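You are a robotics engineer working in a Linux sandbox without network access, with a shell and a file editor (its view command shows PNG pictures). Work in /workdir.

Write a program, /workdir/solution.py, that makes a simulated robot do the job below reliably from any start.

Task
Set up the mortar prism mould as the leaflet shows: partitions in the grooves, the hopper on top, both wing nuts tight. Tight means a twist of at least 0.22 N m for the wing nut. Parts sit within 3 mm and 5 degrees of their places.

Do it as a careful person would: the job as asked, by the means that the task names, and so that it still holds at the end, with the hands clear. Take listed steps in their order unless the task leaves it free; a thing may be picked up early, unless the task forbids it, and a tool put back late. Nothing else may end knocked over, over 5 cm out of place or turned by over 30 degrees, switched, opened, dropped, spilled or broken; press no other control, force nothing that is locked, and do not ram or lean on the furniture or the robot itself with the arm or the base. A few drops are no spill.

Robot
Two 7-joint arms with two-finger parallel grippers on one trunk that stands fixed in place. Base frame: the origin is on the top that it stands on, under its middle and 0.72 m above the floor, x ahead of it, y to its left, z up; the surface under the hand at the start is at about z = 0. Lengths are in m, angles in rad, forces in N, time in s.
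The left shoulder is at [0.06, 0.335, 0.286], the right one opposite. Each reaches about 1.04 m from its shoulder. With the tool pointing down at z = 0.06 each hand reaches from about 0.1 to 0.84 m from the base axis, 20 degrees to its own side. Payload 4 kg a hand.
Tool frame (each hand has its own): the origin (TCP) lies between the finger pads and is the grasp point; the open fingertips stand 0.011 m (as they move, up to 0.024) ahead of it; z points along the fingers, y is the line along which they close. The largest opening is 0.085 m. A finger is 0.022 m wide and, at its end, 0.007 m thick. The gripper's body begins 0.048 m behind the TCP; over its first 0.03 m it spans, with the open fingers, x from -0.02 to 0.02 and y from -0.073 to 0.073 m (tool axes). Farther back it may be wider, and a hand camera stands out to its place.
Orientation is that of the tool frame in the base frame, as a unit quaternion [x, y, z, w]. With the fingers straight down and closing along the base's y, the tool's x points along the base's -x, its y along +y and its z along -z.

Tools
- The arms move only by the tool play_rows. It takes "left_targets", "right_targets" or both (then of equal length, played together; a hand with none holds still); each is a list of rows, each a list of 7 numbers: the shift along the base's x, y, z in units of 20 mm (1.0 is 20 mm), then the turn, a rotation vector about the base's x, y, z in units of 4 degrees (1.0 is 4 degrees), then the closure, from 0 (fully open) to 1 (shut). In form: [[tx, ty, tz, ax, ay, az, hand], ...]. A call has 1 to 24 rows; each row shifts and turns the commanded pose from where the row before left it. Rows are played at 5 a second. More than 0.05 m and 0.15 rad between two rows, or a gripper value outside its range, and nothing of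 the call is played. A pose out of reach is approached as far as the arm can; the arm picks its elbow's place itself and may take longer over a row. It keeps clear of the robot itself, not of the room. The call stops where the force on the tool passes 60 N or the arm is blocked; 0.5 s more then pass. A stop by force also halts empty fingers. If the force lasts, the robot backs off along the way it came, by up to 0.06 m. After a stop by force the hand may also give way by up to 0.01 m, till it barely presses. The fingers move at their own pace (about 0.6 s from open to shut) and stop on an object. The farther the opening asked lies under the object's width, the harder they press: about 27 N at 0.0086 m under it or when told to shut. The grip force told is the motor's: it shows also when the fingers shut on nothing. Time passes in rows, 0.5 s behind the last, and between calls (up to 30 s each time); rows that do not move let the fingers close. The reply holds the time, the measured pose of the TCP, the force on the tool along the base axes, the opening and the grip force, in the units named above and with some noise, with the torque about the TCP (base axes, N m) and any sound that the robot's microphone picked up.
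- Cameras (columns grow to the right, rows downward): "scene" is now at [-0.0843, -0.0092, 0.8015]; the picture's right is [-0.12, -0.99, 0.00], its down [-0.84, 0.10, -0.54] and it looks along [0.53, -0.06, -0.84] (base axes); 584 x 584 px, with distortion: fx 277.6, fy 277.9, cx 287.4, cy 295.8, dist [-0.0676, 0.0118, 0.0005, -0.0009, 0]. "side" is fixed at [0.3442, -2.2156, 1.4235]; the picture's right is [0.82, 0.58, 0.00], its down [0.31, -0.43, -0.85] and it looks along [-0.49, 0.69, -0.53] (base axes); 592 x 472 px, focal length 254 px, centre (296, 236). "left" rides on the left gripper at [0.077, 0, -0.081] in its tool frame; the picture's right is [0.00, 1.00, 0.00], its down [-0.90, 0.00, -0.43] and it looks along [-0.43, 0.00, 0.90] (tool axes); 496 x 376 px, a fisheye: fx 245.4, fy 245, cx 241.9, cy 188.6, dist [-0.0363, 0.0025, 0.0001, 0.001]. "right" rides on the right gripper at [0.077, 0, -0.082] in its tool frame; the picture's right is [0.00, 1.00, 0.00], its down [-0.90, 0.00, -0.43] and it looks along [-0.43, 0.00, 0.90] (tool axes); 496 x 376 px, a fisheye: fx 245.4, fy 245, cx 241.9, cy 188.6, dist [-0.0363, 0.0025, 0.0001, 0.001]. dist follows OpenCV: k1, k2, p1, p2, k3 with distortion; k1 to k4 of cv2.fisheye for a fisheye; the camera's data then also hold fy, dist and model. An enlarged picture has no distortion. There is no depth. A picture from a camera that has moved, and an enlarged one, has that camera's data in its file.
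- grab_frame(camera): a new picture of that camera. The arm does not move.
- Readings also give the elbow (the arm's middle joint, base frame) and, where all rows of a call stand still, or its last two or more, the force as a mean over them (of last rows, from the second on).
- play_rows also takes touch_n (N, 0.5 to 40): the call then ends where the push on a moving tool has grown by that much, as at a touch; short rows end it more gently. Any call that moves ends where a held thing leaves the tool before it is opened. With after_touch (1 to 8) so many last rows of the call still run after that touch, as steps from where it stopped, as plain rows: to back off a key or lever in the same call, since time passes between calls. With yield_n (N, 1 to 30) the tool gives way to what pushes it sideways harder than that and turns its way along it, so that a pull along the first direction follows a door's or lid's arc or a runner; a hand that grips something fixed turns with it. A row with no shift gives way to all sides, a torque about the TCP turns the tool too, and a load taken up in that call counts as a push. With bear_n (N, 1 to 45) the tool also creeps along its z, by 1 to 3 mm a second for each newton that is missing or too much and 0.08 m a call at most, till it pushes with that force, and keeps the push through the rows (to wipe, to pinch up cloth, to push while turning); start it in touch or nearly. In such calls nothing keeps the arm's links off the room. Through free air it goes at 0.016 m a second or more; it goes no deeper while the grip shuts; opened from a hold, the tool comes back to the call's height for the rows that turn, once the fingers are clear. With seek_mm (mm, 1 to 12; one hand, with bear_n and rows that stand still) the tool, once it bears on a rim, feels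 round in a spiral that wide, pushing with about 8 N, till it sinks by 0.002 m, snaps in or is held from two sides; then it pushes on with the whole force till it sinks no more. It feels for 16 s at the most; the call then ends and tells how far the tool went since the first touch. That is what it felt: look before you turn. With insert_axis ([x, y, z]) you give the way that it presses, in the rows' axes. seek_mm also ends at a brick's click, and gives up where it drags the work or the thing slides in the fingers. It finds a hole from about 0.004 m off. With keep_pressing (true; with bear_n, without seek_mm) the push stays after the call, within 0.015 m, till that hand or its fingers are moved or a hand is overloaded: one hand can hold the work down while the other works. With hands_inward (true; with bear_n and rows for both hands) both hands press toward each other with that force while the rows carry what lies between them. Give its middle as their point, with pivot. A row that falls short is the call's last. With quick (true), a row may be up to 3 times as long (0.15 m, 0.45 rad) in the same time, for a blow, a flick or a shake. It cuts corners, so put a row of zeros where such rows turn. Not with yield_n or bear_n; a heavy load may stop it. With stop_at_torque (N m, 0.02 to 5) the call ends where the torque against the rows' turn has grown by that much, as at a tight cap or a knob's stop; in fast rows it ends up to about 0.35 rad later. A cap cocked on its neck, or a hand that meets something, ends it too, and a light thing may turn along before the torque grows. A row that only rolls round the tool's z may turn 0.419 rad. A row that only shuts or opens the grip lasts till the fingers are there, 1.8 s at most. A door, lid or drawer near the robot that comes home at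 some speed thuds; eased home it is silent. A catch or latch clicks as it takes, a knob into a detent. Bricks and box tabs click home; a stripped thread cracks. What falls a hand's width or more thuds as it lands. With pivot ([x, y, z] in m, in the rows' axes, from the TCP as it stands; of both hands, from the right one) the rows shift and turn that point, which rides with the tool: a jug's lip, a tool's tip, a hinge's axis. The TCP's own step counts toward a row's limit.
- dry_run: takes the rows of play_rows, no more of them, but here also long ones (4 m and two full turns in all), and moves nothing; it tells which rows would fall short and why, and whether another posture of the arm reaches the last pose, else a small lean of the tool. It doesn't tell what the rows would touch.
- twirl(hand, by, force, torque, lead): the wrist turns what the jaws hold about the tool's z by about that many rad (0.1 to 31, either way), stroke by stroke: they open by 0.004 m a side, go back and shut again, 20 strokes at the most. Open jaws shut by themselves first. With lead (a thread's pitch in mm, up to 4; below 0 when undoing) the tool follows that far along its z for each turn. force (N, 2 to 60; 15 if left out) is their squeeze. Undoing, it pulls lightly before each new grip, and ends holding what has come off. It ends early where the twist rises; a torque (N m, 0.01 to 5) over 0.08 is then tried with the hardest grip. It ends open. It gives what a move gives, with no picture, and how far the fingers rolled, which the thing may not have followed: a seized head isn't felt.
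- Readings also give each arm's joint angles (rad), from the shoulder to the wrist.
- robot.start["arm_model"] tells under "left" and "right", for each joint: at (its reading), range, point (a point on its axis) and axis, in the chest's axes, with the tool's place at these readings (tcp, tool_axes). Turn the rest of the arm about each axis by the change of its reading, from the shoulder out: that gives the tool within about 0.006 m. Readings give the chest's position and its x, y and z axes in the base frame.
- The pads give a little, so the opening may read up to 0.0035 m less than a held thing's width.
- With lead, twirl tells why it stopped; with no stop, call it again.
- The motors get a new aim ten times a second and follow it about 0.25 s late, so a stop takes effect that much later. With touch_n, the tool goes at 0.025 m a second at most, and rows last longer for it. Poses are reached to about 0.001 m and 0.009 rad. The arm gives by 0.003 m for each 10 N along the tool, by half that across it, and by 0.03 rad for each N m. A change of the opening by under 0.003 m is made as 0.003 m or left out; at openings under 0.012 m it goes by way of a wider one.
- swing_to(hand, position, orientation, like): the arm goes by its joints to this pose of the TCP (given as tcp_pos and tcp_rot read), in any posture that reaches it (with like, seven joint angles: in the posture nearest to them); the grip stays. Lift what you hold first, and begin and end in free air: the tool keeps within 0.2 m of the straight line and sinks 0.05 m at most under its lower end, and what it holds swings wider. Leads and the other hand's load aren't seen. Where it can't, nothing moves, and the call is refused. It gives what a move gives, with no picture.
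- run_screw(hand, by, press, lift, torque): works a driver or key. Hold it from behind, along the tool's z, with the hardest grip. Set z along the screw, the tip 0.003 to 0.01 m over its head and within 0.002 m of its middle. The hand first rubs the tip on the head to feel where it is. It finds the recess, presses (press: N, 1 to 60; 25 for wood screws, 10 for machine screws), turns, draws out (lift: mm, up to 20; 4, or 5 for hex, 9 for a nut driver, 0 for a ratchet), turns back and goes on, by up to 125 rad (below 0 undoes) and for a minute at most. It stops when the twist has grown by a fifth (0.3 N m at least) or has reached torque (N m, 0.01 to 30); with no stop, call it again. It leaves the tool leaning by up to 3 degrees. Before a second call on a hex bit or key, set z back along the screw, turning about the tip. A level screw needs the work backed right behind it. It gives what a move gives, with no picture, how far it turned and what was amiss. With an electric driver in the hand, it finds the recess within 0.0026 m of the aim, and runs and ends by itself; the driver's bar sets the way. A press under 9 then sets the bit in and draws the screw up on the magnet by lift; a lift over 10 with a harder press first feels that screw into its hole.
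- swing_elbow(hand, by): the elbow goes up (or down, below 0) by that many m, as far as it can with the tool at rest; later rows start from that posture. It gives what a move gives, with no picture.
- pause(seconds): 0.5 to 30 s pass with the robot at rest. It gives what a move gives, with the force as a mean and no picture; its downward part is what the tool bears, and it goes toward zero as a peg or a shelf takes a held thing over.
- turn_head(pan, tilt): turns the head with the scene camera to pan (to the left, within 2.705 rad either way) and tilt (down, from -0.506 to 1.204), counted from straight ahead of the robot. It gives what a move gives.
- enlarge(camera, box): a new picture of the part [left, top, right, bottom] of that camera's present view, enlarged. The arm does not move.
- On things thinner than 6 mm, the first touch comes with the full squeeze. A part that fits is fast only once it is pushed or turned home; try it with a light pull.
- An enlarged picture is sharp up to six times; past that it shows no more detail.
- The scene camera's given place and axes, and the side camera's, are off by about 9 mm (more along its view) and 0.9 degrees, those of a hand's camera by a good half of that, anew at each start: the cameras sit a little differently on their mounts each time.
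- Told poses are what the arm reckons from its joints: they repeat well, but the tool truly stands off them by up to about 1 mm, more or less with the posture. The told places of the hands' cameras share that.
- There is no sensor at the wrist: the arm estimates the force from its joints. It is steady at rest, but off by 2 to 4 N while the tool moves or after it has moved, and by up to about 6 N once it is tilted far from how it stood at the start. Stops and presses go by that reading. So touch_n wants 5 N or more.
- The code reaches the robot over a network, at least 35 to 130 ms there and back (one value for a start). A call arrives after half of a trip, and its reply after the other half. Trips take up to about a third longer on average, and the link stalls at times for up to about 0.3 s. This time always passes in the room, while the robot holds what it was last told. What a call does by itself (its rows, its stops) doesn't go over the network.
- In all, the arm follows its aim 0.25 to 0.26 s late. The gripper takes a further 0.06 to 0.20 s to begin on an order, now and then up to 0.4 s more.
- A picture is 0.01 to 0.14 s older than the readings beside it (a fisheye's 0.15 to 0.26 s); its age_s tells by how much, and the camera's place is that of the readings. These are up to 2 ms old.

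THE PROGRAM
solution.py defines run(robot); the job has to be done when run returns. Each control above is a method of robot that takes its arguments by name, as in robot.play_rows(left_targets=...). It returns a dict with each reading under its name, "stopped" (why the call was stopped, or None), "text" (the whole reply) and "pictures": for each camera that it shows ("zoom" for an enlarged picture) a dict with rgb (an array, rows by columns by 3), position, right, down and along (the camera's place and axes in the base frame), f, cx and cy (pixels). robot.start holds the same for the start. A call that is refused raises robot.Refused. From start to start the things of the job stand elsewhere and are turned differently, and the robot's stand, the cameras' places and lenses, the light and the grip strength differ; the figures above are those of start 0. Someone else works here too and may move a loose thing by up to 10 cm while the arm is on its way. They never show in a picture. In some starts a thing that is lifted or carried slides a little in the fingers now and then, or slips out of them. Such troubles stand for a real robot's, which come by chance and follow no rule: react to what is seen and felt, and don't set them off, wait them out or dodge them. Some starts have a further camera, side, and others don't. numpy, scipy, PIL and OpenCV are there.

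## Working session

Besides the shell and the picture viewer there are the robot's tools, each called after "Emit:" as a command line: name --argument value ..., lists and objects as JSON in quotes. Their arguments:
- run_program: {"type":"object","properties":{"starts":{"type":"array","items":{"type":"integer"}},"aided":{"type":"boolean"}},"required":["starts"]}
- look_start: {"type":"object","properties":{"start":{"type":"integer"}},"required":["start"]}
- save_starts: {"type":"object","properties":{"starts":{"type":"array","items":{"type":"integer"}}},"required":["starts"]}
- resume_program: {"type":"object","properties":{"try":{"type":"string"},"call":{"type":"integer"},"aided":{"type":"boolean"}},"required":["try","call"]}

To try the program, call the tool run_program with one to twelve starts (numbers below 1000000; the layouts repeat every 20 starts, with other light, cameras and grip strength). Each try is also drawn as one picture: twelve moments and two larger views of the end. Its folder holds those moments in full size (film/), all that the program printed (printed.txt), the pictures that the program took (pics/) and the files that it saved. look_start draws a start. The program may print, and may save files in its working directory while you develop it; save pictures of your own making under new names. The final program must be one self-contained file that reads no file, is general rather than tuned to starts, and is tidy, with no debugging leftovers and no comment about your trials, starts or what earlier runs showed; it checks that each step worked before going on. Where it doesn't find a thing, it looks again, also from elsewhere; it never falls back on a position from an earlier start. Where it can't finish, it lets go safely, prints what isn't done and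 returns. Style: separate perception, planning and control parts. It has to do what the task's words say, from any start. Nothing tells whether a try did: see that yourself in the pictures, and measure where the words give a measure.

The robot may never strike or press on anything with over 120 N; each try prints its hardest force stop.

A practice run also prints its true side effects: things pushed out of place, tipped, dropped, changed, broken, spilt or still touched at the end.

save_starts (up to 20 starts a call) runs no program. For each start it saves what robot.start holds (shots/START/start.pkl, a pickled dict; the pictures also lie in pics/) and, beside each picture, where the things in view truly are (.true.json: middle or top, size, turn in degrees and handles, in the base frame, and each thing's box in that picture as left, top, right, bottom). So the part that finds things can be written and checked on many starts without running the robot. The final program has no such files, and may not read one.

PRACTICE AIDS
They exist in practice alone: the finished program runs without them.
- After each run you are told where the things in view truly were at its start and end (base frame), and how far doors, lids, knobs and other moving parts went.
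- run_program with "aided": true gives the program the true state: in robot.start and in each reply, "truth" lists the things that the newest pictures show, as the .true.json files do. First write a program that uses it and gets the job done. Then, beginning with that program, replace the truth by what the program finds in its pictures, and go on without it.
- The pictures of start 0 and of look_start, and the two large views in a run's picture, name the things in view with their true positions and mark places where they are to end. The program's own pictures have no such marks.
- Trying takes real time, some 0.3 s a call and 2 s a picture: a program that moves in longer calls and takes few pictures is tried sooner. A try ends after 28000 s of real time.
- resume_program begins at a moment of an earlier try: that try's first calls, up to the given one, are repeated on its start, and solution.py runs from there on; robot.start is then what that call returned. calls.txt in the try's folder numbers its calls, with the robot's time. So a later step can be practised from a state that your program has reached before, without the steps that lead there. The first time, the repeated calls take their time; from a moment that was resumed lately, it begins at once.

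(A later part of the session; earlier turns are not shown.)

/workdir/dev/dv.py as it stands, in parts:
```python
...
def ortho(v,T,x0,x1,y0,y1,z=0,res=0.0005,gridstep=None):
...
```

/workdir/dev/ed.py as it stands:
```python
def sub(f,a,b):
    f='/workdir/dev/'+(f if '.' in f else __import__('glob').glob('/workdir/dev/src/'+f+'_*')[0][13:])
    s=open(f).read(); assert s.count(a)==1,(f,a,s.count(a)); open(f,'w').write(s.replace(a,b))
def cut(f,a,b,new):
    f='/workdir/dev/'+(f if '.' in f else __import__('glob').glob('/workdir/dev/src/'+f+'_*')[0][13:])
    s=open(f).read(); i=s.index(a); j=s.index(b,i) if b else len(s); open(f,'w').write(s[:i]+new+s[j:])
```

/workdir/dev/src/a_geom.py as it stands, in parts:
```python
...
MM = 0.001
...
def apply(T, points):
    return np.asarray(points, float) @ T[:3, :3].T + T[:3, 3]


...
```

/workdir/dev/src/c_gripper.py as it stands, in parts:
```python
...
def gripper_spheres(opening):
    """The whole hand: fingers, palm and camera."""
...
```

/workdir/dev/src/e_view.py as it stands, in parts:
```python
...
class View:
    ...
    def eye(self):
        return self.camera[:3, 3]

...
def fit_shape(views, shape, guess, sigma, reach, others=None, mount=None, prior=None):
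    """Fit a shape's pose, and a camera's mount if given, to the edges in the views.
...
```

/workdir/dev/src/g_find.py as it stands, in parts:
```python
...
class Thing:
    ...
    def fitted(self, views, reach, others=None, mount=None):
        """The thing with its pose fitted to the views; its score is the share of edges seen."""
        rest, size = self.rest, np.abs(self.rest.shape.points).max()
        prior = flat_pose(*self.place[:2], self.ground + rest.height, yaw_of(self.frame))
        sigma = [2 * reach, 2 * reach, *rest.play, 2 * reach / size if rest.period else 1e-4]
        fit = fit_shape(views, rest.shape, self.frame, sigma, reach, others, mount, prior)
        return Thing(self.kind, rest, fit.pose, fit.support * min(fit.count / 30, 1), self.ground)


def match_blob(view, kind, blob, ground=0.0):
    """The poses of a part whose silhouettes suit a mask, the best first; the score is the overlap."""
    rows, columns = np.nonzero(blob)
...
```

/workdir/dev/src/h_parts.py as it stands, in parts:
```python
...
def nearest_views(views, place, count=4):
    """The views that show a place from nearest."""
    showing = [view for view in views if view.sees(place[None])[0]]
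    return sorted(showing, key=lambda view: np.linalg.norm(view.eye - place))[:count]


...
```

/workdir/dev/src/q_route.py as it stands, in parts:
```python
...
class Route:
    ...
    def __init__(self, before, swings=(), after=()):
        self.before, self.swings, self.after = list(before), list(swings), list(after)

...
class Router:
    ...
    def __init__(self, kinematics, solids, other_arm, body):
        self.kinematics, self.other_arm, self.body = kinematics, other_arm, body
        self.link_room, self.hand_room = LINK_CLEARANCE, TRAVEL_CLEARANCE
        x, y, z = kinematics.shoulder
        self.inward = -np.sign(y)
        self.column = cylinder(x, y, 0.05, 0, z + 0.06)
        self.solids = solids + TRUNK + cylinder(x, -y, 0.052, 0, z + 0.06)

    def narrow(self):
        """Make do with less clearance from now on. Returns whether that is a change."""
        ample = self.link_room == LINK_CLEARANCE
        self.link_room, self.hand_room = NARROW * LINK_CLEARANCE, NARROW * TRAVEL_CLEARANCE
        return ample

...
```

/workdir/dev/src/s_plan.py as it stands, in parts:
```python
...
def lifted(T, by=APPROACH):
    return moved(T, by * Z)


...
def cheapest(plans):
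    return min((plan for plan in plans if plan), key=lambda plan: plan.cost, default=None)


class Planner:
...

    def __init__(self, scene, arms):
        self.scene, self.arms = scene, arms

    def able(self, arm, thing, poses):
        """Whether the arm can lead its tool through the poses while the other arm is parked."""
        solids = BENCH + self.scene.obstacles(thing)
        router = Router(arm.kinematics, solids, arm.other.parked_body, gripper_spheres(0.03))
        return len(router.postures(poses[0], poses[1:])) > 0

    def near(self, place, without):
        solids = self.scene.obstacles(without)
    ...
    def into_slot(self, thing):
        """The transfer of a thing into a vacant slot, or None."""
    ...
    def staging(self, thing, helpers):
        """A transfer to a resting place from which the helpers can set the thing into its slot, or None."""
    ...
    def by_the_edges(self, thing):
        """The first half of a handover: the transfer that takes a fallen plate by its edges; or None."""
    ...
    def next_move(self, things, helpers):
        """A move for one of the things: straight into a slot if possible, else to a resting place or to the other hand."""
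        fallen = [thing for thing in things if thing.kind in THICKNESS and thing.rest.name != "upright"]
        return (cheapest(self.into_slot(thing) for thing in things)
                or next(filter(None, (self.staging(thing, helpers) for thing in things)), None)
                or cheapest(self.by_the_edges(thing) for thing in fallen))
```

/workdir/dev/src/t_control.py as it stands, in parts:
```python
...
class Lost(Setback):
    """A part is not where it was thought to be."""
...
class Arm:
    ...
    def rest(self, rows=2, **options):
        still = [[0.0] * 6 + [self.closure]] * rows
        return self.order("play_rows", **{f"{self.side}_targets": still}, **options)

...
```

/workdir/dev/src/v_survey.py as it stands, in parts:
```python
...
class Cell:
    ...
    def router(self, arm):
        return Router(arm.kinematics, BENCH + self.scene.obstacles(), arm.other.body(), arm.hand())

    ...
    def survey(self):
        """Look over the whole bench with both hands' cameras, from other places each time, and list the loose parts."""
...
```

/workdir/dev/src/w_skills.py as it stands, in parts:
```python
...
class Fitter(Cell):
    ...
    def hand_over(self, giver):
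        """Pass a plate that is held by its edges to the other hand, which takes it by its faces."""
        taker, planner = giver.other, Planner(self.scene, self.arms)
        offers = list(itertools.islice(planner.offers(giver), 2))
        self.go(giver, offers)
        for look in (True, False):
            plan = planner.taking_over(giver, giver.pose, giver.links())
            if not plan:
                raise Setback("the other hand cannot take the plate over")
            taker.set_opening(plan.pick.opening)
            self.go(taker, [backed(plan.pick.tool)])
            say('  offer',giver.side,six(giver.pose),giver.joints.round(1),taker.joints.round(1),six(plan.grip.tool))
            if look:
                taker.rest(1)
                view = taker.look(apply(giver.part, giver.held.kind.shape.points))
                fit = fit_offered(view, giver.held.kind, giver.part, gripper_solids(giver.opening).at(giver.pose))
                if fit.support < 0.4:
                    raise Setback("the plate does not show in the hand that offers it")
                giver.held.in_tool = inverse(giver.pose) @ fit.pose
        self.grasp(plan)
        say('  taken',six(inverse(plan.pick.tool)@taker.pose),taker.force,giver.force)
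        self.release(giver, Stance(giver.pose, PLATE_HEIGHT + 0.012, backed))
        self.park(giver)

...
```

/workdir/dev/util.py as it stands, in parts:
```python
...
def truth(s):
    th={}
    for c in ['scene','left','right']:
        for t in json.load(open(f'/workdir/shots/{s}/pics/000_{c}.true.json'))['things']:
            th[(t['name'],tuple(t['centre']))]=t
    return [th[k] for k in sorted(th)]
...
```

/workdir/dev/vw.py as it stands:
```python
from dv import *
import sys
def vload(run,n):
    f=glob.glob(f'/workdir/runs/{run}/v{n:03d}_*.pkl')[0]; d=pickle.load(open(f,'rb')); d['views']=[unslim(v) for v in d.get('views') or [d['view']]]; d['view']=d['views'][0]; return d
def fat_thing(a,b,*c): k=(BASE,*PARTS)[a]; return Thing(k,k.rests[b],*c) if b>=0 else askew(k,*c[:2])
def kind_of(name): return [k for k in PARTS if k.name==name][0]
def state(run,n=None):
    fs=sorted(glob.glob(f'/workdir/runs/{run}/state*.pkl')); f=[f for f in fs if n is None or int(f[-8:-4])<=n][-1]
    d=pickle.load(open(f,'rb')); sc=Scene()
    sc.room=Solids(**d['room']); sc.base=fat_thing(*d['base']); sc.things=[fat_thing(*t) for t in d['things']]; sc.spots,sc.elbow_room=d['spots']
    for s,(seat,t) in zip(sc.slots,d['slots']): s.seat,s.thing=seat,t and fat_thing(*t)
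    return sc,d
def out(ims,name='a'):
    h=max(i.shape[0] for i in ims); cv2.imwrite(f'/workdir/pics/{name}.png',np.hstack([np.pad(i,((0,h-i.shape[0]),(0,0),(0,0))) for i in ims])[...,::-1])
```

```bash
cd /workdir/dev; cat src/e_view.py src/f_colour.py src/i_askew.py
```

```text
# ======================================================================
# Perception: pictures, and fitting a shape's edges to them
# ======================================================================


class Mount:
    """How a camera truly sits, as a correction to its told pose."""

    def __init__(self):
        self.error = np.eye(4)


class View:
    """One picture with its camera. `blinds` (solids) and `arms` (spheres) are the robot in it."""

    def __init__(self, picture, mount, blinds=None, arms=None):
        self.rgb = np.asarray(picture["rgb"])
        self.height, self.width = self.rgb.shape[:2]
        axes = np.array([picture["right"], picture["down"], picture["along"]]).T
        self.told = pose(picture["position"], Rotation.from_matrix(axes).as_matrix())
        self.mount = mount
        self.blinds, self.arms = blinds or Solids(), arms or Spheres()
        self.f = np.array([picture["f"], picture.get("fy", picture["f"])])
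        self.centre = np.array([picture["cx"], picture["cy"]])
        self.model, self.dist = picture.get("model"), picture.get("dist")
        if self.model is None:
            self.centre = self.centre - 0.5
        self.smooth = cv2.GaussianBlur(self.rgb.astype(np.float32), (0, 0), 0.7)
        self.tone = np.log(self.smooth + 25)

    @property
    def camera(self):
        return self.told @ self.mount.error

    @property
    def eye(self):
        return self.camera[:3, 3]

    def colours(self):
        return Colours(self)

    def clear(self):
        """The pixels that show the room and not the robot."""
        hidden = silhouette(self.project(self.blinds.corners()), (self.height, self.width))
        away = np.linalg.norm(self.arms.centres - self.eye, axis=1)
        ahead = (self.arms.centres - self.eye) @ self.camera[:3, 2]
        for pixel, radius, reach, depth in zip(self.project(self.arms.centres), self.arms.radii, away, ahead):
            if depth > 0.3 * reach:
                size = self.f[0] * radius / reach * (reach / depth) ** (0.5 if self.model == "fisheye" else 1.5)
                cv2.circle(hidden, (int(pixel[0]), int(pixel[1])), int(size), 1, -1)
        hidden = cv2.dilate(hidden, disc(int(0.025 * self.f[0])))
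        return self.inside(np.moveaxis(np.indices(hidden.shape)[::-1], 0, 2)) & (hidden == 0)

    def project(self, points, camera=None):
        p = apply(inverse(self.camera if camera is None else camera), points)
        if self.model == "fisheye":
            radius = np.maximum(np.hypot(p[..., 0], p[..., 1]), 1e-9)
            angle = np.arctan2(radius, p[..., 2])
            bent = angle * np.polyval([*self.dist[::-1], 1], angle ** 2)
            flat = p[..., :2] * np.where(angle < 1.6, bent / radius, 1e4)[..., None]
        else:
            flat = p[..., :2] / np.maximum(p[..., 2:], 1e-4)
            if self.model == "radial":
                square = np.minimum((flat ** 2).sum(-1, keepdims=True), 3.0)
                flat = flat * (1 + square * (self.dist[0] + square * self.dist[1]))
        return self.centre + self.f * flat

    def locate(self, pixel, height):
        """The point at that height which shows at the pixel."""
        wanted = (np.asarray(pixel, float) - self.centre) / self.f
        flat = wanted.copy()
        for _ in range(12):
            shown = (self.project(np.r_[flat, 1.0], np.eye(4)) - self.centre) / self.f
            flat += (wanted - shown) * (1 + flat @ flat * (self.model == "fisheye")) ** 0.7
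        ray = self.camera[:3, :3] @ np.r_[flat, 1.0]
        return self.eye + ray * (height - self.eye[2]) / min(ray[2], -0.05)

    def inside(self, pixels, border=2):
        inside = ((pixels > border) & (pixels < (self.width - 1 - border, self.height - 1 - border))).all(-1)
        if self.model == "fisheye":
            inside &= np.linalg.norm(pixels - self.centre, axis=-1) < 0.97 * self.f[0]
        return inside

    def sees(self, points, others=None):
        """Which of the points are in the picture and not hidden."""
        seen = self.inside(self.project(points))
        screens = self.blinds if others is None else self.blinds + others
        seen[seen] = ~screens.hide(points[seen], self.eye)
        return seen


def disc(radius):
    return cv2.getStructuringElement(cv2.MORPH_ELLIPSE, (2 * radius + 1,) * 2)


def silhouette(pieces, size):
    """A mask of the convex pieces, each given by the pixels of its corners."""
    mask = np.zeros(size, np.uint8)
    for corners in (np.clip(pieces, -4000, 4000) * 8).astype(np.int32):
        cv2.fillConvexPoly(mask, cv2.convexHull(corners), 1, shift=3)
    return mask


def sample(image, pixels):
    """The image at a two-dimensional array of pixel places."""
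    pixels = np.clip(pixels, -9, 9999).astype(np.float32)
    return cv2.remap(image, pixels[..., 0], pixels[..., 1], cv2.INTER_LINEAR, borderMode=cv2.BORDER_REPLICATE)


class EdgeProfiles:
    """The picture's edge strength across each visible edge point of a shape."""

    STEPS = np.arange(-20, 21)

    def __init__(self, view, shape, T, reach, others):
        rows = shape.edges(apply(inverse(T), view.eye))
        screens = shape.solids.grown(-0.3 * MM).at(T) + others.grown(0.5 * MM)
        rows = rows[view.sees(apply(T, rows[:, :3]), screens)]
        self.points, tangents, self.outward, spread = np.split(rows[:, :12], 4, axis=1)
        self.weights = rows[:, 12]
        self.view, self.count = view, len(rows)
        if not self.count:
            return
        placed = apply(T, self.points)
        self.pixels = view.project(placed)
        along = unit(view.project(apply(T, self.points + 0.1 * MM * tangents)) - self.pixels)
        self.normals = along[:, ::-1] * (1, -1)
        self.scale = view.f[0] / np.maximum(apply(inverse(view.camera), placed)[:, 2], 0.02)
        stride = np.maximum(reach * self.scale / 14, 0.5)
        self.offsets = stride[:, None] * self.STEPS
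        across = self.pixels[:, None] + self.offsets[..., None] * self.normals[:, None]
        span = np.maximum(stride, 1.0)[:, None, None] * self.normals[:, None]

        def contrast(at):
            slope = sum(sample(view.tone, at + span + side * along[:, None])
                        - sample(view.tone, at - span + side * along[:, None]) for side in (-1.5, 0, 1.5)) / 3
            return np.sqrt((slope ** 2).mean(axis=2))

        apart = (view.project(apply(T, self.points + spread)) - self.pixels)[:, None]
        strength = np.sqrt(contrast(across + apart) * contrast(across - apart)) if spread.any() else contrast(across)
        before, after = np.roll(strength, 1, axis=1), np.roll(strength, -1, axis=1)
        peak = (strength > before) & (strength >= after) & view.inside(across)
        peak[:, [0, -1]] = False
        bend = np.minimum(before - 2 * strength + after, -1e-6)
        self.offsets = self.offsets + peak * stride[:, None] * 0.5 * (before - after) / bend
        self.peaks = peak * strength ** 2 / (strength ** 2 + 0.07 ** 2) * (0.5 + 0.5 * np.minimum(strength / 0.4, 1))

    def shifts(self, T, swell, camera=None):
        """How far, in pixels, each edge point moves across its edge under another pose."""
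        points = apply(T, self.points + swell * self.outward)
        return ((self.view.project(points, camera) - self.pixels) * self.normals).sum(1)


class Fit:
    """A fitted pose, the share of its edges that the pictures show, and its uncertainty."""

    def __init__(self, T, support=0.0, count=0, sigma=np.full(6, np.inf)):
        self.pose, self.support, self.count, self.sigma = T, support, count, sigma


def fit_shape(views, shape, guess, sigma, reach, others=None, mount=None, prior=None):
    """Fit a shape's pose, and a camera's mount if given, to the edges in the views.

    The pose may leave `prior` (the guess by default) by about `sigma`: three shifts and three
    turns in its own frame. Edges are sought as far as `reach` from their guessed places. Bevels
    and glare make a thing look a little thinner or thicker, so that swell is fitted too.
    """
    others = Solids() if others is None else others
    prior = guess if prior is None else prior
    sigma = np.array([*sigma, *([5 * MM] * 3 + [0.7 * DEG] * 3 if mount else []), 0.3 * MM])
    poses = [inverse(prior) @ guess] + ([mount.error] if mount else [])
    x = np.concatenate([np.r_[T[:3, 3], Rotation.from_matrix(T[:3, :3]).as_rotvec()] for T in poses] + [[0.0]])

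    def shifts(profiles, x):
        T = prior @ small_motion(x)
        error = small_motion(x[6:]) if mount else None
        return np.concatenate([p.shifts(T, x[-1], p.view.told @ error if p.view.mount is mount else None)
                               for p in profiles])

    for window in (reach, max(reach / 2.5, 0.6 * MM), 0.5 * MM):
        profiles = [EdgeProfiles(v, shape, prior @ small_motion(x), window, others) for v in views]
        profiles = [p for p in profiles if p.count]
        if not profiles:
            return Fit(guess)
        now = shifts(profiles, x)
        J = np.stack([(shifts(profiles, x + step) - now) / 1e-5 for step in 1e-5 * np.eye(len(x))], axis=1)
        offsets, peaks, scale, weights = (np.concatenate([getattr(p, name) for p in profiles])
                                          for name in ("offsets", "peaks", "scale", "weights"))
        offsets = offsets - now[:, None]
        noise = np.hypot(0.5, 0.15 * MM * scale)
        change = np.zeros(len(x))
        for width in np.geomspace(0.7 * window, 0.25 * window, 8):
            spread = np.hypot(noise, width * scale)
            likely = peaks * np.exp(-0.5 * ((offsets - (J @ change)[:, None]) / spread[:, None]) ** 2)
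            total = likely.sum(1)
            target = (likely * offsets).sum(1) / np.maximum(total, 1e-9)
            trust = weights * total / (total + 0.15) / spread ** 2 / 4
            normal = (J.T * trust) @ J + np.diag(sigma ** -2.0)
            change = np.linalg.solve(normal, J.T @ (trust * target) - x / sigma ** 2)
        x = x + change
        if mount:
            mount.error = small_motion(x[6:])
    close = np.abs(offsets - (J @ change)[:, None]) < 2.2 * noise[:, None]
    support = np.average(np.minimum((peaks * close).max(1) / 0.4, 1), weights=weights)
    return Fit(prior @ small_motion(x), float(support), len(weights), np.sqrt(np.diag(np.linalg.inv(normal)))[:6])


class Colours:
    """A picture's pixels sorted by material. Colours are judged against the bench top's own."""

    def __init__(self, view):
        red, green, blue = np.moveaxis(np.log(view.smooth + 12), 2, 0)
        reddish, yellowish = red - green, green - blue
        bench = self.surely_bench(reddish + yellowish, (np.abs(reddish - yellowish) < 0.15) & (green > 4))
        reddish, yellowish, light = (c - np.median(c[bench]) for c in (reddish, yellowish, green))
        warm = reddish + yellowish
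        self.bench = (np.abs(warm) < 0.13) & (np.abs(reddish - yellowish) < 0.11) & (np.abs(light + 0.1) < 0.5)
        self.pale = (warm < -0.13) & (reddish > -0.25) & (light > -0.45)
        self.steel = (warm < -0.13) & (reddish > -0.3)
        self.red = reddish - yellowish > 0.22
        self.green = (reddish - yellowish < -0.2) & (reddish < -0.25)
        self.gold = (yellowish > 0.3) & (yellowish - reddish > 0.25) & ~self.green
        self.black = ((light < -0.8) | self.steel & (light < 0)) & ~self.green & ~self.red & ~self.gold

    @staticmethod
    def surely_bench(warmth, dull):
        """Of the dull colours that fill much of the picture, the bench top's is the warmest."""
        counts, edges = np.histogram(warmth[dull], np.arange(0.1, 0.56, 0.01))
        counts = ndimage.gaussian_filter1d(counts.astype(float), 2.5, mode="nearest")
        peaks = np.flatnonzero((counts[1:-1] > counts[:-2]) & (counts[1:-1] >= counts[2:])) + 1
        peaks = peaks[counts[peaks] > 0.25 * counts[peaks].max(initial=0)]
        bench = dull & (np.abs(warmth - (edges[peaks[-1]] if len(peaks) else 0.3)) < 0.06)
        return bench | (bench.sum() < 50)


# ======================================================================
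# Perception: parts that have fallen and lie askew
# ======================================================================

SURE, FALL_REACH = 0.7, 0.22


class ColourField:
    """For one view, how far points show outside the patches of a colour (below 0: inside)."""

    def __init__(self, view, colour):
        mask = getattr(view.colours, colour)
        outside, inside = (ndimage.distance_transform_edt(~(m & view.clear)) for m in (mask, ~mask))
        self.view, self.layers = view, np.dstack([outside - inside, view.clear]).astype(np.float32)

    def at(self, poses, points):
        """For each pose and each point that it carries: that distance in m, and whether the point shows."""
        placed = points @ poses[:, :3, :3].transpose(0, 2, 1) + poses[:, None, :3, 3]
        pixels, shows = np.moveaxis(sample(self.layers, self.view.project(placed)), 2, 0)
        return pixels * np.linalg.norm(poses[:, None, :3, 3] - self.view.eye, axis=2) / self.view.f[0], shows


def plate_match(fields, kind, poses, blur):
    """How well a plate at each pose explains the patches of steel: 1 at best.

    Only the faces that mirror the ceiling look like steel; the others take the colour of what they stand on.
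    """
    half, normals = np.abs(kind.shape.points).max(axis=0), np.array([Y, Z, -Y, -Z])
    corners = normals + np.roll(normals, -1, axis=0)
    points = half * np.concatenate([corners[:, None] + np.linspace(-0.9, 0.9, 6)[:, None] * X,
                                    normals[:, None] + np.array([-1, 1, -0.8, -0.3, 0.3, 0.8])[:, None] * X], axis=1)
    faces = normals @ poses[:, :3, :3].transpose(0, 2, 1)
    gain, total = 0, 0
    for field in fields:
        sight = unit(field.view.eye - poses[:, None, :3, 3])
        facing = (faces * sight).sum(axis=2)
        bright = (facing > 0.1) & (2 * facing * faces[..., 2] - sight[..., 2] > 0.1)
        off, shows = (a.reshape(len(poses), 4, -1) for a in field.at(poses, points.reshape(-1, 3)))
        weights = np.repeat(np.dstack([bright ^ np.roll(bright, -1, axis=1), 3 * bright, bright]), (6, 2, 4), axis=2) * shows
        off[..., 8:] = np.maximum(off[..., 8:], 0)
        gain += (weights * (np.exp(-0.5 * (off / blur) ** 2) - 0.5 * (off > 2 * blur))).sum(axis=(1, 2))
        total += weights.sum(axis=(1, 2))
    return gain / np.maximum(total, 8 * len(fields))


def hopper_match(fields, kind, poses, blur):
    """The share of a hopper at each pose that shows within the patches of its colour."""
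    votes = [field.at(poses, kind.spheres.centres[::6]) for field in fields]
    gain = sum(shows * np.exp(-0.5 * (np.maximum(off, 0) / blur) ** 2) for off, shows in votes)
    return gain.mean(axis=1) / np.maximum(sum(shows for _, shows in votes).mean(axis=1), 0.4 * len(fields))


def climb(match, start, spread):
    """The pose near `start` that matches best, and its match. `spread` is for the shifts in the base's axes and the turns in its own."""
    random, middle, spread = np.random.default_rng(0), np.zeros(6), np.diag(spread)
    for blur in np.geomspace(6 * MM, 1.5 * MM, 8):
        steps = middle + random.standard_normal((160, 6)) @ spread
        poses = np.tile(start, (len(steps), 1, 1))
        poses[:, :3, 3] += steps[:, :3]
        poses[:, :3, :3] = start[:3, :3] @ Rotation.from_rotvec(steps[:, 3:]).as_matrix()
        scores = match(poses, blur)
        best = steps[np.argsort(-scores)[:20]]
        middle = best.mean(axis=0)
        spread = np.linalg.cholesky(np.cov(best.T) + 0.15 * spread.T @ spread).T
    return scores.max(), poses[scores.argmax()]


def askew(kind, part, score=0.0):
    """The thing for a part at any pose."""
    frame = flat_pose(*part[:3, 3], yaw_of(part))
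    rest = Rest("askew", kind.shape, inverse(frame) @ part, part[2, 3], 2 * np.pi, (4 * MM, 0.12, 0.04))
    return Thing(kind, rest, frame, score)


def fit_askew(views, kind, starts, spread, others):
    """The part that shows near one of the starts, in whatever way it lies."""
    fields = [ColourField(view, kind.colour or "steel") for view in views]

    def match(poses, blur):
        placed = kind.spheres.centres[::9] @ poses[:, :3, :3].transpose(0, 2, 1) + poses[:, None, :3, 3]
        sunk = np.minimum(near.gaps(placed.reshape(-1, 3)).min(axis=0).reshape(len(poses), -1), 0).mean(axis=1)
        return (hopper_match if kind is HOPPER else plate_match)(fields, kind, poses, blur) + sunk / (2 * MM)

    near = BENCH + others.only(others.gaps(starts[0][None, :3, 3])[:, 0] < 0.15)
    peaks = sorted((climb(match, start, spread) for start in starts), key=lambda peak: -peak[0])
    fits = [askew(kind, part @ S).fitted(views, 0.005, others) for score, part in peaks[:4] if score > peaks[0][0] - 0.15
            for S in (np.eye(4), turn(Z, np.pi))[:1 + (kind is END_PLATE)]]
    fits = [askew(kind, fit.pose, (fit.score + match(fit.pose[None], 2 * MM)[0]) / 2) for fit in fits]
    return max(fits, key=lambda fit: fit.score)


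def unexplained(views, points, solids):
    """The share of the lines of sight through the points that meet none of the solids on their way to the bench."""
    eyes = [view.eye for view in views]
    return np.mean([~solids.hide(eye + (points - eye) * eye[2] / (eye[2] - points[:, 2:]), eye) for eye in eyes])


def find_fallen_plates(views, base, fixed, sure, mishaps):
    """Plates in any attitude, other than the sure ones, near the places of the mishaps."""
    found, spine = [], np.linspace(-0.07, 0.07, 8)[:, None] * X
    for height in (0.012, 0.03, 0.05, 0.08):
        others = fixed + union(plate.solids for plate in sure + [plate for plate in found if plate.score > SURE])
        pale = above_base(others, base).grown(5 * MM)
        for frame in ColourSlice(views, "steel", height, base, others).bars(0.166, 0.028, 0.3):
            near = nearest_views(views, frame[:3, 3], 6)
            if (np.linalg.norm((mishaps - frame[:3, 3])[:, :2], axis=1).min() < FALL_REACH
                    and unexplained(near, apply(frame, spine), pale) > 0.2):
                starts = [lifted(frame, -0.006) @ turn(X, roll) for roll in np.arange(8) * np.pi / 8]
                found += [fit_askew(near, kind, starts, [0.012, 0.012, 0.012, 0.15, 0.12, 0.1], others) for kind in THICKNESS]
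    return found


def above_base(solids, base):
    return solids.only(solids.gaps(base.place[None] + BASE_TOP / 2 * Z)[:, 0] > 0)


def find_plates(views, base, fixed, count, mishaps):
    """The plates that stand or lie level and, where there are too few of them after a mishap, those that lie askew."""
    level = find_level_plates(views, base, fixed)
    sure = [plate for plate in level if plate.score > SURE]
    fallen = find_fallen_plates(views, base, fixed, sure, np.array(mishaps)) if mishaps and len(sure) < count else []
    plates = []
    for plate in sorted(level + fallen, key=lambda plate: -plate.score - 0.05 * (plate in level)):
        others = above_base(fixed, base) + union(other.solids for other in plates)
        middles = apply(plate.pose, plate.kind.spheres.centres)
        if ((others.gaps(middles).min(axis=0) < 0).mean() < 0.2 and (plate in level or borne(plate, others)
                and unexplained(nearest_views(views, plate.place, 6), middles, others.grown(3 * MM)) > 0.15)):
            plates.append(plate)
    return [askew(plate.kind, plate.pose, plate.score) if propped(plate) else plate for plate in plates]


def propped(plate):
    """Whether a plate that was fitted as lying flat rests on something other than the ground."""
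    return plate.rest.name == "flat" and (plate.place[2] > plate.ground + plate.rest.height + 3 * MM or tilt_of(plate.frame) > 0.08)


def find_fallen_hopper(views, others):
    """The hopper in any attitude and at any height, or None."""
    sightings = [(poses[0], view.eye) for view in views for poses in find_by_colour(view, HOPPER)]
    sightings = sorted(sightings, key=lambda sighting: -sighting[0].score)[:3]
    starts = [moved(thing.frame, (eye - thing.place) * height / eye[2]) for thing, eye in sightings for height in (0.01, 0.05, 0.09)]
    if starts:
        return fit_askew(nearest_views(views, starts[0][:3, 3], 6), HOPPER, starts, [0.02, 0.02, 0.02, 0.25, 0.2, 0.15], others)
    return None


def borne(thing, others):
    """Whether something can bear the thing: the bench, low clutter or one of the other solids."""
    return thing.points[:, 2].min() < 0.02 or others.gaps(thing.points).min() < 4 * MM
```

```bash
cd /workdir/dev; export OMP_NUM_THREADS=1; cat > /tmp/x.py <<'E'
from ed import *
sub('g','''        fit = fit_shape(views, rest.shape, self.frame, sigma, reach, others, mount, prior)
''','''        fit = fit_shape(views, rest.shape, self.frame, sigma, reach, others, mount, prior)
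        sunk = self.ground - apply(fit.pose, rest.shape.points)[:, 2].min()
        if sunk > MM:
            sigma[2] = 0.2 * MM
            fit = fit_shape(views, rest.shape, lifted(fit.pose, sunk), sigma, min(reach, 0.004), others)
''')
sub('s','''    def __init__(self, scene, arms):
        self.scene, self.arms = scene, arms
''','''    def __init__(self, scene, arms):
        self.scene, self.arms, self.narrow = scene, arms, False
''')
sub('s','''gripper_spheres(0.03))
        return len''','''gripper_spheres(0.03))
        if self.narrow:
            router.narrow()
        return len''')
sub('s','''        return (cheapest(self.into_slot(thing) for thing in things)
                or next(filter(None, (self.staging(thing, helpers) for thing in things)), None)
                or cheapest(self.by_the_edges(thing) for thing in fallen))
''','''        for self.narrow in (False, True):
            plan = (cheapest(self.into_slot(thing) for thing in things)
                    or next(filter(None, (self.staging(thing, helpers) for thing in things)), None)
                    or cheapest(self.by_the_edges(thing) for thing in fallen))
            if plan:
                return plan
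        return None
''')
sub('y','''        if not plan:
            raise Lost("no part for this step can be found and taken")
''','''        if not plan:
            self.scene.mishaps += [thing.place for thing in (self.scene.base, *self.scene.things)]
            raise Lost("no part for this step can be found and taken")
''')
E
python3 - < /tmp/x.py; cat > /tmp/x.py <<'E'
from util import *
import json,glob
for s in range(20):
    T=truth(s)
    if isinstance(T,dict): T=T.values()
    print(s,[(x['name'][:4],*[round(v,3) for v in x['centre']],x['yaw'],x.get('tilt')) for x in T if 'plate' in x['name']])
E
python3 - < /tmp/x.py | tr -d "' " | cut -c1-330; ls /workdir/runs | tr '\n' ' ' | cut -c1-2500
```

```text
0[(groo,0.338,0.098,0.025,-90.0,0),(groo,0.404,0.274,0.026,91.0,0),(part,0.338,0.186,0.025,0.0,0),(part,0.338,0.23,0.025,0.0,0),(part,0.338,0.318,0.025,0.0,0),(part,0.421,0.373,0.02,-10.0,0)]
1[(groo,0.288,0.098,0.025,-90.0,0),(groo,0.288,0.142,0.025,-90.0,0),(part,0.221,0.254,0.025,-14.0,0),(part,0.223,0.391,0.02,-163.0,0),(part,0.288,0.318,0.025,0.0,0),(part,0.419,0.209,0.023,-16.0,2)]
2[(groo,0.338,0.098,0.025,-90.0,0),(groo,0.338,0.142,0.025,-90.0,0),(part,0.338,0.186,0.025,0.0,0),(part,0.338,0.23,0.025,0.0,0),(part,0.39,0.392,0.02,168.0,0),(part,0.518,0.228,0.02,-91.0,0)]
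3[(groo,0.242,0.065,0.02,-93.0,0),(groo,0.288,0.098,0.025,-90.0,0),(part,0.267,0.381,0.02,-149.0,0),(part,0.288,0.186,0.025,0.0,0),(part,0.288,0.274,0.025,0.0,0),(part,0.442,0.3,0.02,101.0,0)]
4[(groo,0.338,0.098,0.025,-90.0,0),(groo,0.338,0.142,0.025,-90.0,0),(part,0.337,0.308,0.025,11.0,0),(part,0.338,0.186,0.025,0.0,0),(part,0.354,0.401,0.02,-30.0,0),(part,0.49,0.143,0.02,-68.0,0)]
5[(groo,0.338,0.098,0.025,-90.0,0),(groo,0.463,-0.072,0.02,-176.0,0),(part,0.253,0.275,0.025,-2.0,3),(part,0.271,0.213,0.025,174.0,0),(part,0.426,0.354,0.02,108.0,0),(part,0.455,0.2,0.023,-5.0,2)]
6[(groo,0.33,0.115,0.02,90.0,0),(groo,0.346,0.147,0.025,89.0,0),(part,0.264,0.444,0.02,158.0,0),(part,0.288,0.368,0.025,0.0,0),(part,0.29,0.214,0.025,3.0,0),(part,0.457,0.356,0.02,-111.0,0)]
7[(groo,0.338,0.098,0.025,-90.0,0),(groo,0.338,0.142,0.025,-90.0,0),(part,0.29,0.167,0.025,-177.0,0),(part,0.34,0.252,0.025,-4.0,0),(part,0.461,0.363,0.02,-26.0,0),(part,0.508,0.176,0.02,-102.0,0)]
8[(groo,0.338,0.098,0.025,-90.0,0),(groo,0.338,0.142,0.025,-90.0,0),(part,0.337,0.293,0.025,1.0,0),(part,0.338,0.186,0.025,0.0,0),(part,0.338,0.23,0.025,0.0,0),(part,0.381,0.374,0.02,152.0,0)]
9[(groo,0.338,0.298,0.025,-90.0,0),(groo,0.338,0.342,0.025,-90.0,0),(part,0.338,0.386,0.025,0.0,0),(part,0.356,0.265,0.02,-3.0,0),(part,0.372,0.569,0.008,38.0,92),(part,0.481,0.451,0.023,-171.0,2)]
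10[(groo,0.338,0.098,0.025,-90.0,0),(groo,0.338,0.142,0.025,-90.0,0),(part,0.245,0.41,0.02,-3.0,0),(part,0.338,0.23,0.025,0.0,0),(part,0.338,0.318,0.025,0.0,0),(part,0.484,0.261,0.02,91.0,0)]
11[(groo,0.242,0.43,0.026,-90.0,0),(groo,0.338,0.298,0.025,-90.0,0),(part,0.301,0.565,0.02,-180.0,0),(part,0.338,0.386,0.025,0.0,0),(part,0.351,0.623,0.02,12.0,0),(part,0.483,0.447,0.02,-120.0,0)]
12[(groo,0.338,0.198,0.025,-90.0,0),(groo,0.338,0.242,0.025,-90.0,0),(part,0.332,0.495,0.02,-163.0,0),(part,0.338,0.286,0.025,0.0,0),(part,0.338,0.418,0.025,0.0,0),(part,0.446,0.358,0.02,-87.0,0)]
13[(groo,0.338,0.098,0.025,-90.0,0),(groo,0.481,0.206,0.02,-166.0,0),(part,0.338,0.186,0.025,0.0,0),(part,0.338,0.23,0.025,0.0,0),(part,0.338,0.318,0.025,0.0,0),(part,0.418,0.357,0.02,171.0,0)]
14[(groo,0.338,0.198,0.025,-90.0,0),(groo,0.338,0.242,0.025,-90.0,0),(part,0.17,0.35,0.02,81.0,0),(part,0.337,0.285,0.025,0.0,0),(part,0.338,0.33,0.025,0.0,0),(part,0.441,0.496,0.02,13.0,0)]
15[(groo,0.338,0.098,0.025,-90.0,0),(groo,0.472,0.14,0.02,174.0,0),(part,0.266,0.062,0.02,4.0,0),(part,0.29,0.318,0.025,-175.0,0),(part,0.338,0.274,0.025,0.0,0),(part,0.468,0.382,0.02,-19.0,0)]
16[(groo,0.297,0.396,0.02,-67.0,0),(groo,0.338,0.098,0.025,-90.0,0),(part,0.338,0.186,0.025,0.0,0),(part,0.338,0.23,0.025,0.0,0),(part,0.338,0.274,0.025,0.0,0),(part,0.448,0.221,0.02,86.0,0)]
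17[(groo,0.338,0.148,0.025,-90.0,0),(groo,0.338,0.192,0.025,-90.0,0),(part,0.3,0.261,0.025,-179.0,0),(part,0.338,0.324,0.025,0.0,0),(part,0.418,0.428,0.02,-30.0,0),(part,0.51,0.283,0.02,101.0,0)]
18[(groo,0.338,0.298,0.025,-90.0,0),(groo,0.338,0.342,0.025,-90.0,0),(part,0.152,0.495,0.02,165.0,0),(part,0.333,0.496,0.025,-2.0,0),(part,0.337,0.567,0.005,1.0,90),(part,0.341,0.407,0.025,-1.0,0)]
19[(groo,0.338,0.298,0.025,-90.0,0),(groo,0.463,0.46,0.02,0.0,0),(part,0.164,0.559,0.02,-165.0,0),(part,0.338,0.386,0.025,0.0,0),(part,0.338,0.43,0.025,0.0,0),(part,0.338,0.474,0.025,0.0,0)]
002_start0 003_start0 004_start0 005_start0 006_start0 007_start0 008_start0 009_start0 010_start0 011_start0 012_start0 013_start0 014_start0 015_start0 016_start0 018_start0 019_start8 020_start8 021_start8 022_start8 023_start8 024_start8 025_start8 026_start8 027_start1 027_start14 027_start16 027_start9 028_start1 028_start14 028_start16 028_start9 029_start0 029_start2 029_start3 029_start4 029_start5 029_start6 029_start7 029_start8 030_start10 030_start11 030_start12 030_start13 030_start15 030_start17 030_start18 030_start19 031_start2 031_start8 032_start12 032_start2 032_start5 032_start8 033_start8 034_start8 035_start5 035_start8 036_start12 036_start2 036_start4 036_start8 037_start12 037_start2 038_start12 038_start17 038_start2 038_start7 039_start12 039_start13 039_start2 039_start8 040_start10 040_start12 040_start13 040_start14 040_start16 040_start17 040_start19 040_start2 040_start3 040_start8 041_start2 042_start2 043_start2 044_start2 045_start2 046_start2 047_start2 048_start2 049_start2 050_start10 050_start14 050_start17 050_start18 050_start3 050_start9 051_start18 051_start9 
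```

```bash
cd /workdir/dev; export OMP_NUM_THREADS=1; for r in 011 012 013 014 015 016 018 029; do d=../runs/${r}_start0; echo $d $(ls $d/pics/*.png 2>/dev/null | wc -l) $(wc -l < $d/calls.txt); done; ls ../runs/016_start0/pics | grep png | tr '\n' ' '; head -c 2500 ../runs/016_start0/printed.txt; cat p9.py
```

```text
../runs/011_start0 2 53
../runs/012_start0 7 65
../runs/013_start0 7 66
../runs/014_start0 7 79
../runs/015_start0 8 78
../runs/016_start0 13 74
../runs/018_start0 9 82
../runs/029_start0 22 57
053_left.png 054_right.png 064_left.png 067_left.png 070_left.png 076_left.png 079_left.png 081_left.png 083_left.png 085_left.png 088_left.png 091_left.png 093_left.png def run(robot):
    c=Cell(robot); a=c.left; rng=np.random.default_rng(0); C=[a.pose]
    def raw(tag,steps,**k):
        before=a.pose
        a.order('play_rows',left_targets=[[*(float(v)/20 for v in r[:3]),*(float(v)/4 for v in r[3:]),0.0] for r in steps],**k)
        for r in steps: C[0]=pose(C[0][:3,3]+np.array(r[:3])*MM,Rotation.from_rotvec(np.array(r[3:])*DEG).as_matrix()@C[0][:3,:3])
        d=lambda G:np.r_[(a.pose[:3,3]-G[:3,3])*1e3,rotation_between(G,a.pose)/DEG].round(1)
        say(tag,np.round(steps[-1],2),'moved',d(before),'err',d(C[0]))
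    raw('go',[[-15,-15,-20,0,0,0]]*6)
    for i in range(6): raw('diag',[[*(rng.uniform(2.5,4,3)*(-1)**i),0,0,0]])
    for i in range(8): raw('z+small',[[.25,-.2,4*(-1)**i,0,0,0]])
    for i in range(6): raw('diag1.5',[[*(rng.uniform(1.1,1.9,3)*(-1)**i),0,0,0]])
    for i in range(6): raw('rot',[[0,0,0,*(rng.uniform(1.2,2,3)*(-1)**i)]])
    for i in range(6): raw('rotsmall',[[0,0,0,.12,-.08,2*(-1)**i]])
    for i in range(6): raw('x',[[.25,0,0,0,0,0]])
```

```bash
cd /workdir/dev; export OMP_NUM_THREADS=1; cat > /tmp/x.py <<'E'
from vw import *
ims=[]
for s,(x,y) in ((0,(.36,.27)),(4,(.337,.3)),(11,(.27,.42))):
    d=survey(s); vs=nearest_views(d['views'][2:],np.array([x,y,0.]),3)
    row=[cv2.resize(ortho(v,np.eye(4),x-.14,x+.14,y-.08,y+.08,.012,.0006),None,fx=1,fy=1) for v in vs]
    ims.append(np.vstack(row))
out(ims)
E
python3 - < /tmp/x.py; grep -n "def run" -A45 p7.py | cut -c1-200 | head -70
```

```text
10:def run(robot):
11-    s,a,Tb,N=setup(robot)
12-    T=lying(.503,.003,148)
13-    s.jaw(a,0.036); s.go(a,down(0.47,-0.02,0.12,148)); s.still(a,1)
14-    v=a.look(corners(N,T)); f=fit_shape([v],N,T,[.002,1e-4,.002,1e-3,.05,.15],0.003); say('nut',six(inverse(T)@f.pose),f.support); T=f.pose
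15-    # axial: tool z = -y_nut, tool y = z_nut
16-    for sg in (1,-1):
17-        G=T@pose((0,0,0.0105),np.array([[sg,0,0],[0,0,sg],[0,-1,0]]).T)@shift(0,0,-(tip_ahead(0.017)-0.006))
18-        if angle_between(G,a.pose)<1.6: break
19-    say('det',np.linalg.det(G[:3,:3]))
20-    s.go(a,moved(G,(0,0,.04)),[G]); s.move(a,G,touch_n=10); s.jaw(a,0); I=inverse(a.pose)@T; s.move(a,moved(G,(0,0,.11))); s.still(a,1)
21-    v=a.look(corners(N,a.pose@I)); f=fit_shape([v],N,a.pose@I,[.002,.001,.002,.03,.03,.1],0.003); say('nut in hand',six(inverse(a.pose@I)@f.pose),f.support)
22-    T=lying(.38,-.39,150); Pl=T@inverse(I)
23-    s.go(a,moved(Pl,(0,0,.04)),[Pl]); s.move(a,moved(Pl,(0,0,-.001)),touch_n=6); tr(robot); s.jaw(a,0.036); s.move(a,moved(a.pose,(0,0,.05))); tr(robot)
24-    al,th=25*DEG,68*DEG
25-    # camera on the wing side: tool x = z_nut
26-    R=pose((0,0,0),np.array([[0,0,1],[-1,0,0],[0,-1,0]]).T)
27-    def span(T): return T@shift(0,-0.0075,0.018)@R@turn(Y,-al)@shift(-PAD_HALF_WIDTH,0,-tip_ahead(0.042))
28-    G=span(T); say('tool z',G[:3,2],'nut z',T[:3,2]); s.jaw(a,0.056)
29-    s.go(a,G@shift(0,0,-.06)); s.still(a,1)
30-    v=a.look(corners(N,T)); f=fit_shape([v],N,T,[.002,1e-4,.002,1e-3,.05,.15],0.003); say('nut',six(inverse(T)@f.pose),f.support); T=f.pose
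31-    G=span(T); say('gap',s.router(a).hand_gap([G])); s.move(a,G@shift(0,0,-.008)); s.move(a,G); s.jaw(a,0); I=inverse(a.pose)@T; a.look(corners(N,T))
32-    rim=T@shift(0,-.009,0); path=[moved(rim@turn(X,-th*k/8)@shift(0,.009,0),(0,0,.0015))@inverse(I) for k in range(1,9)]
33-    say('gap',s.router(a).hand_gap(path),s.router(a).follows(a.joints,path))
34-    a.play(path); s.rep('tipped',a,path[-1]); tr(robot); s.jaw(a,0.056); tr(robot); s.move(a,moved(a.pose,(0,0,.05)))
35-    U=rim@turn(X,-np.pi/2)@shift(0,.009,0); U=flat_pose(*U[:2,3],0,yaw_of(U))
36-    s.jaw(a,0.034); s.go(a,U@shift(0,0,.09)@DOWN); s.still(a,1)
37-    v=a.look(corners(N,U)); f=fit_shape([v],N,U,[.003,.003,1e-4,1e-3,1e-3,.1],0.006); say('upright',six(inverse(U)@f.pose),f.support); T=f.pose
38-    G=T@shift(0,0,0.003+tip_ahead(0.018))@DOWN
39-    s.go(a,moved(G,(0,0,.03)),[G]); s.move(a,G,touch_n=10); s.jaw(a,0); I=inverse(a.pose)@T; s.move(a,moved(G,(0,0,.13)))
40-    H=down(*apply(Tb,(0,-STUD_Y,0))[:2],STUD_TOP+0.012+I[2,3],110)
41-    s.go(a,H); s.still(a,2); tr(robot)
42-    v=a.look(np.vstack([corners(N,a.pose@I),corners(N,moved(a.pose@I,(0,0,-.05)))]))
43-    f=fit_shape([v],N,a.pose@I,[.002,.0005,.001,.01,.01,.02],0.003); say('nut in hand',six(inverse(a.pose)@f.pose),f.support,f.sigma*1000)
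44-    I=inverse(a.pose)@f.pose
45-    S=Shape(cylinder(0,0,.004,0,STUD_TOP-MM)+cylinder(0,0,SLEEVE_RADIUS,.058,.084)); S.circle(0,0,.0031,STUD_TOP,12); S.shaft(0,0,.004,.084,STUD_TOP,8)
46-    Ts=Tb@shift(0,-STUD_Y,0); b=fit_shape([v],S,Ts,[.001,.001,.0003,1e-4,1e-4,1e-4],0.002,N.solids.at(f.pose)); say('stud',six(inverse(Ts)@b.pose),b.support,b.sigma*1000)
47-    G=moved(a.pose,apply(b.pose,(0,0,STUD_TOP))-f.pose[:3,3]); say('G',G[:3,3],a.joints)
48-    s.move(a,moved(G,(0,0,.007))); s.move(a,moved(G,(0,0,.003))); s.move(a,moved(G,(0,0,-.007)),0.003,touch_n=6); tr(robot)
49-    T0=a.pose
50-    for k in range(18):
51-        if k: a.set_opening(0)
52-        w=a.opening; m0=a.reading('moment')[2]
53-        if w<.01: return
54-        T=a.pose; r=a.play([T@turn(Z,np.pi*(i+1)/10) for i in range(10)],bear_n=4,stop_at_torque=0.25); s.rep(f'turn {k} w={w} m0={m0} rot={rotation_between(T,a.pose)[2]/DEG:.0f}',a); tr(robot)
55-        if r: break
```

View /workdir/pics/a.png

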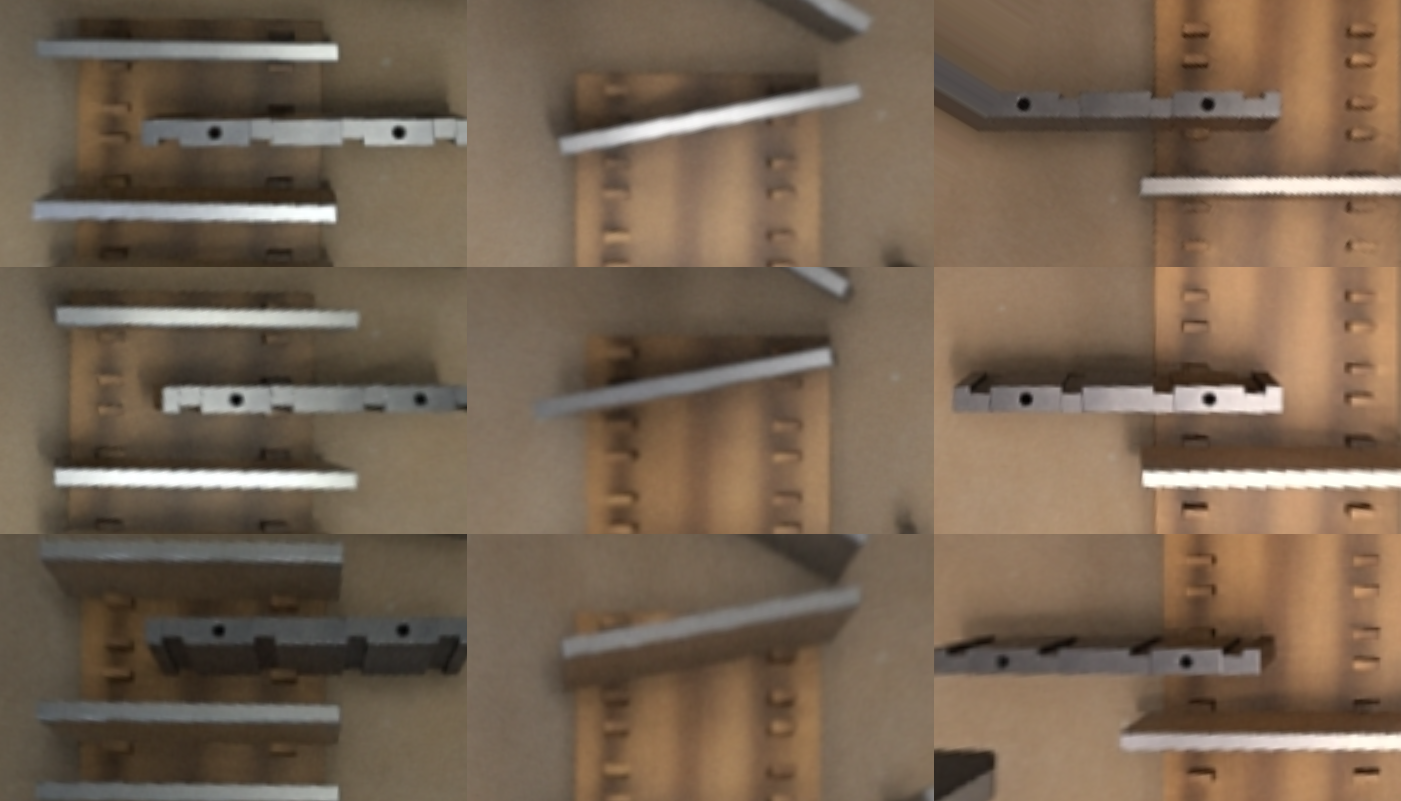

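```bash
cd /workdir/runs; for r in 005 006 007 008 009 010 011 012 013; do d=${r}_start0; echo "== $d $(ls $d | tr '\n' ' ' | cut -c1-100)"; cat $d/log.txt $d/printed.txt 2>/dev/null | grep -ci "pull\|creep\|rock\|push"; done
```

```text
== 005_start0 calls.txt film film.png log.pkl pics printed.txt solution.py 
0
== 006_start0 calls.txt film film.png log.txt pics printed.txt solution.py 
0
== 007_start0 calls.txt film film.png log.txt pics printed.txt solution.py 
0
== 008_start0 calls.txt film film.png log.txt pics printed.txt solution.py 
0
== 009_start0 calls.txt film film.png log.txt pics printed.txt solution.py 
0
== 010_start0 calls.txt film film.png log.txt pics printed.txt solution.py 
0
== 011_start0 calls.txt film film.png log.txt pics printed.txt solution.py 
0
== 012_start0 calls.txt film film.png log.txt pics printed.txt solution.py 
0
== 013_start0 calls.txt film film.png log.txt pics printed.txt solution.py 
0
```

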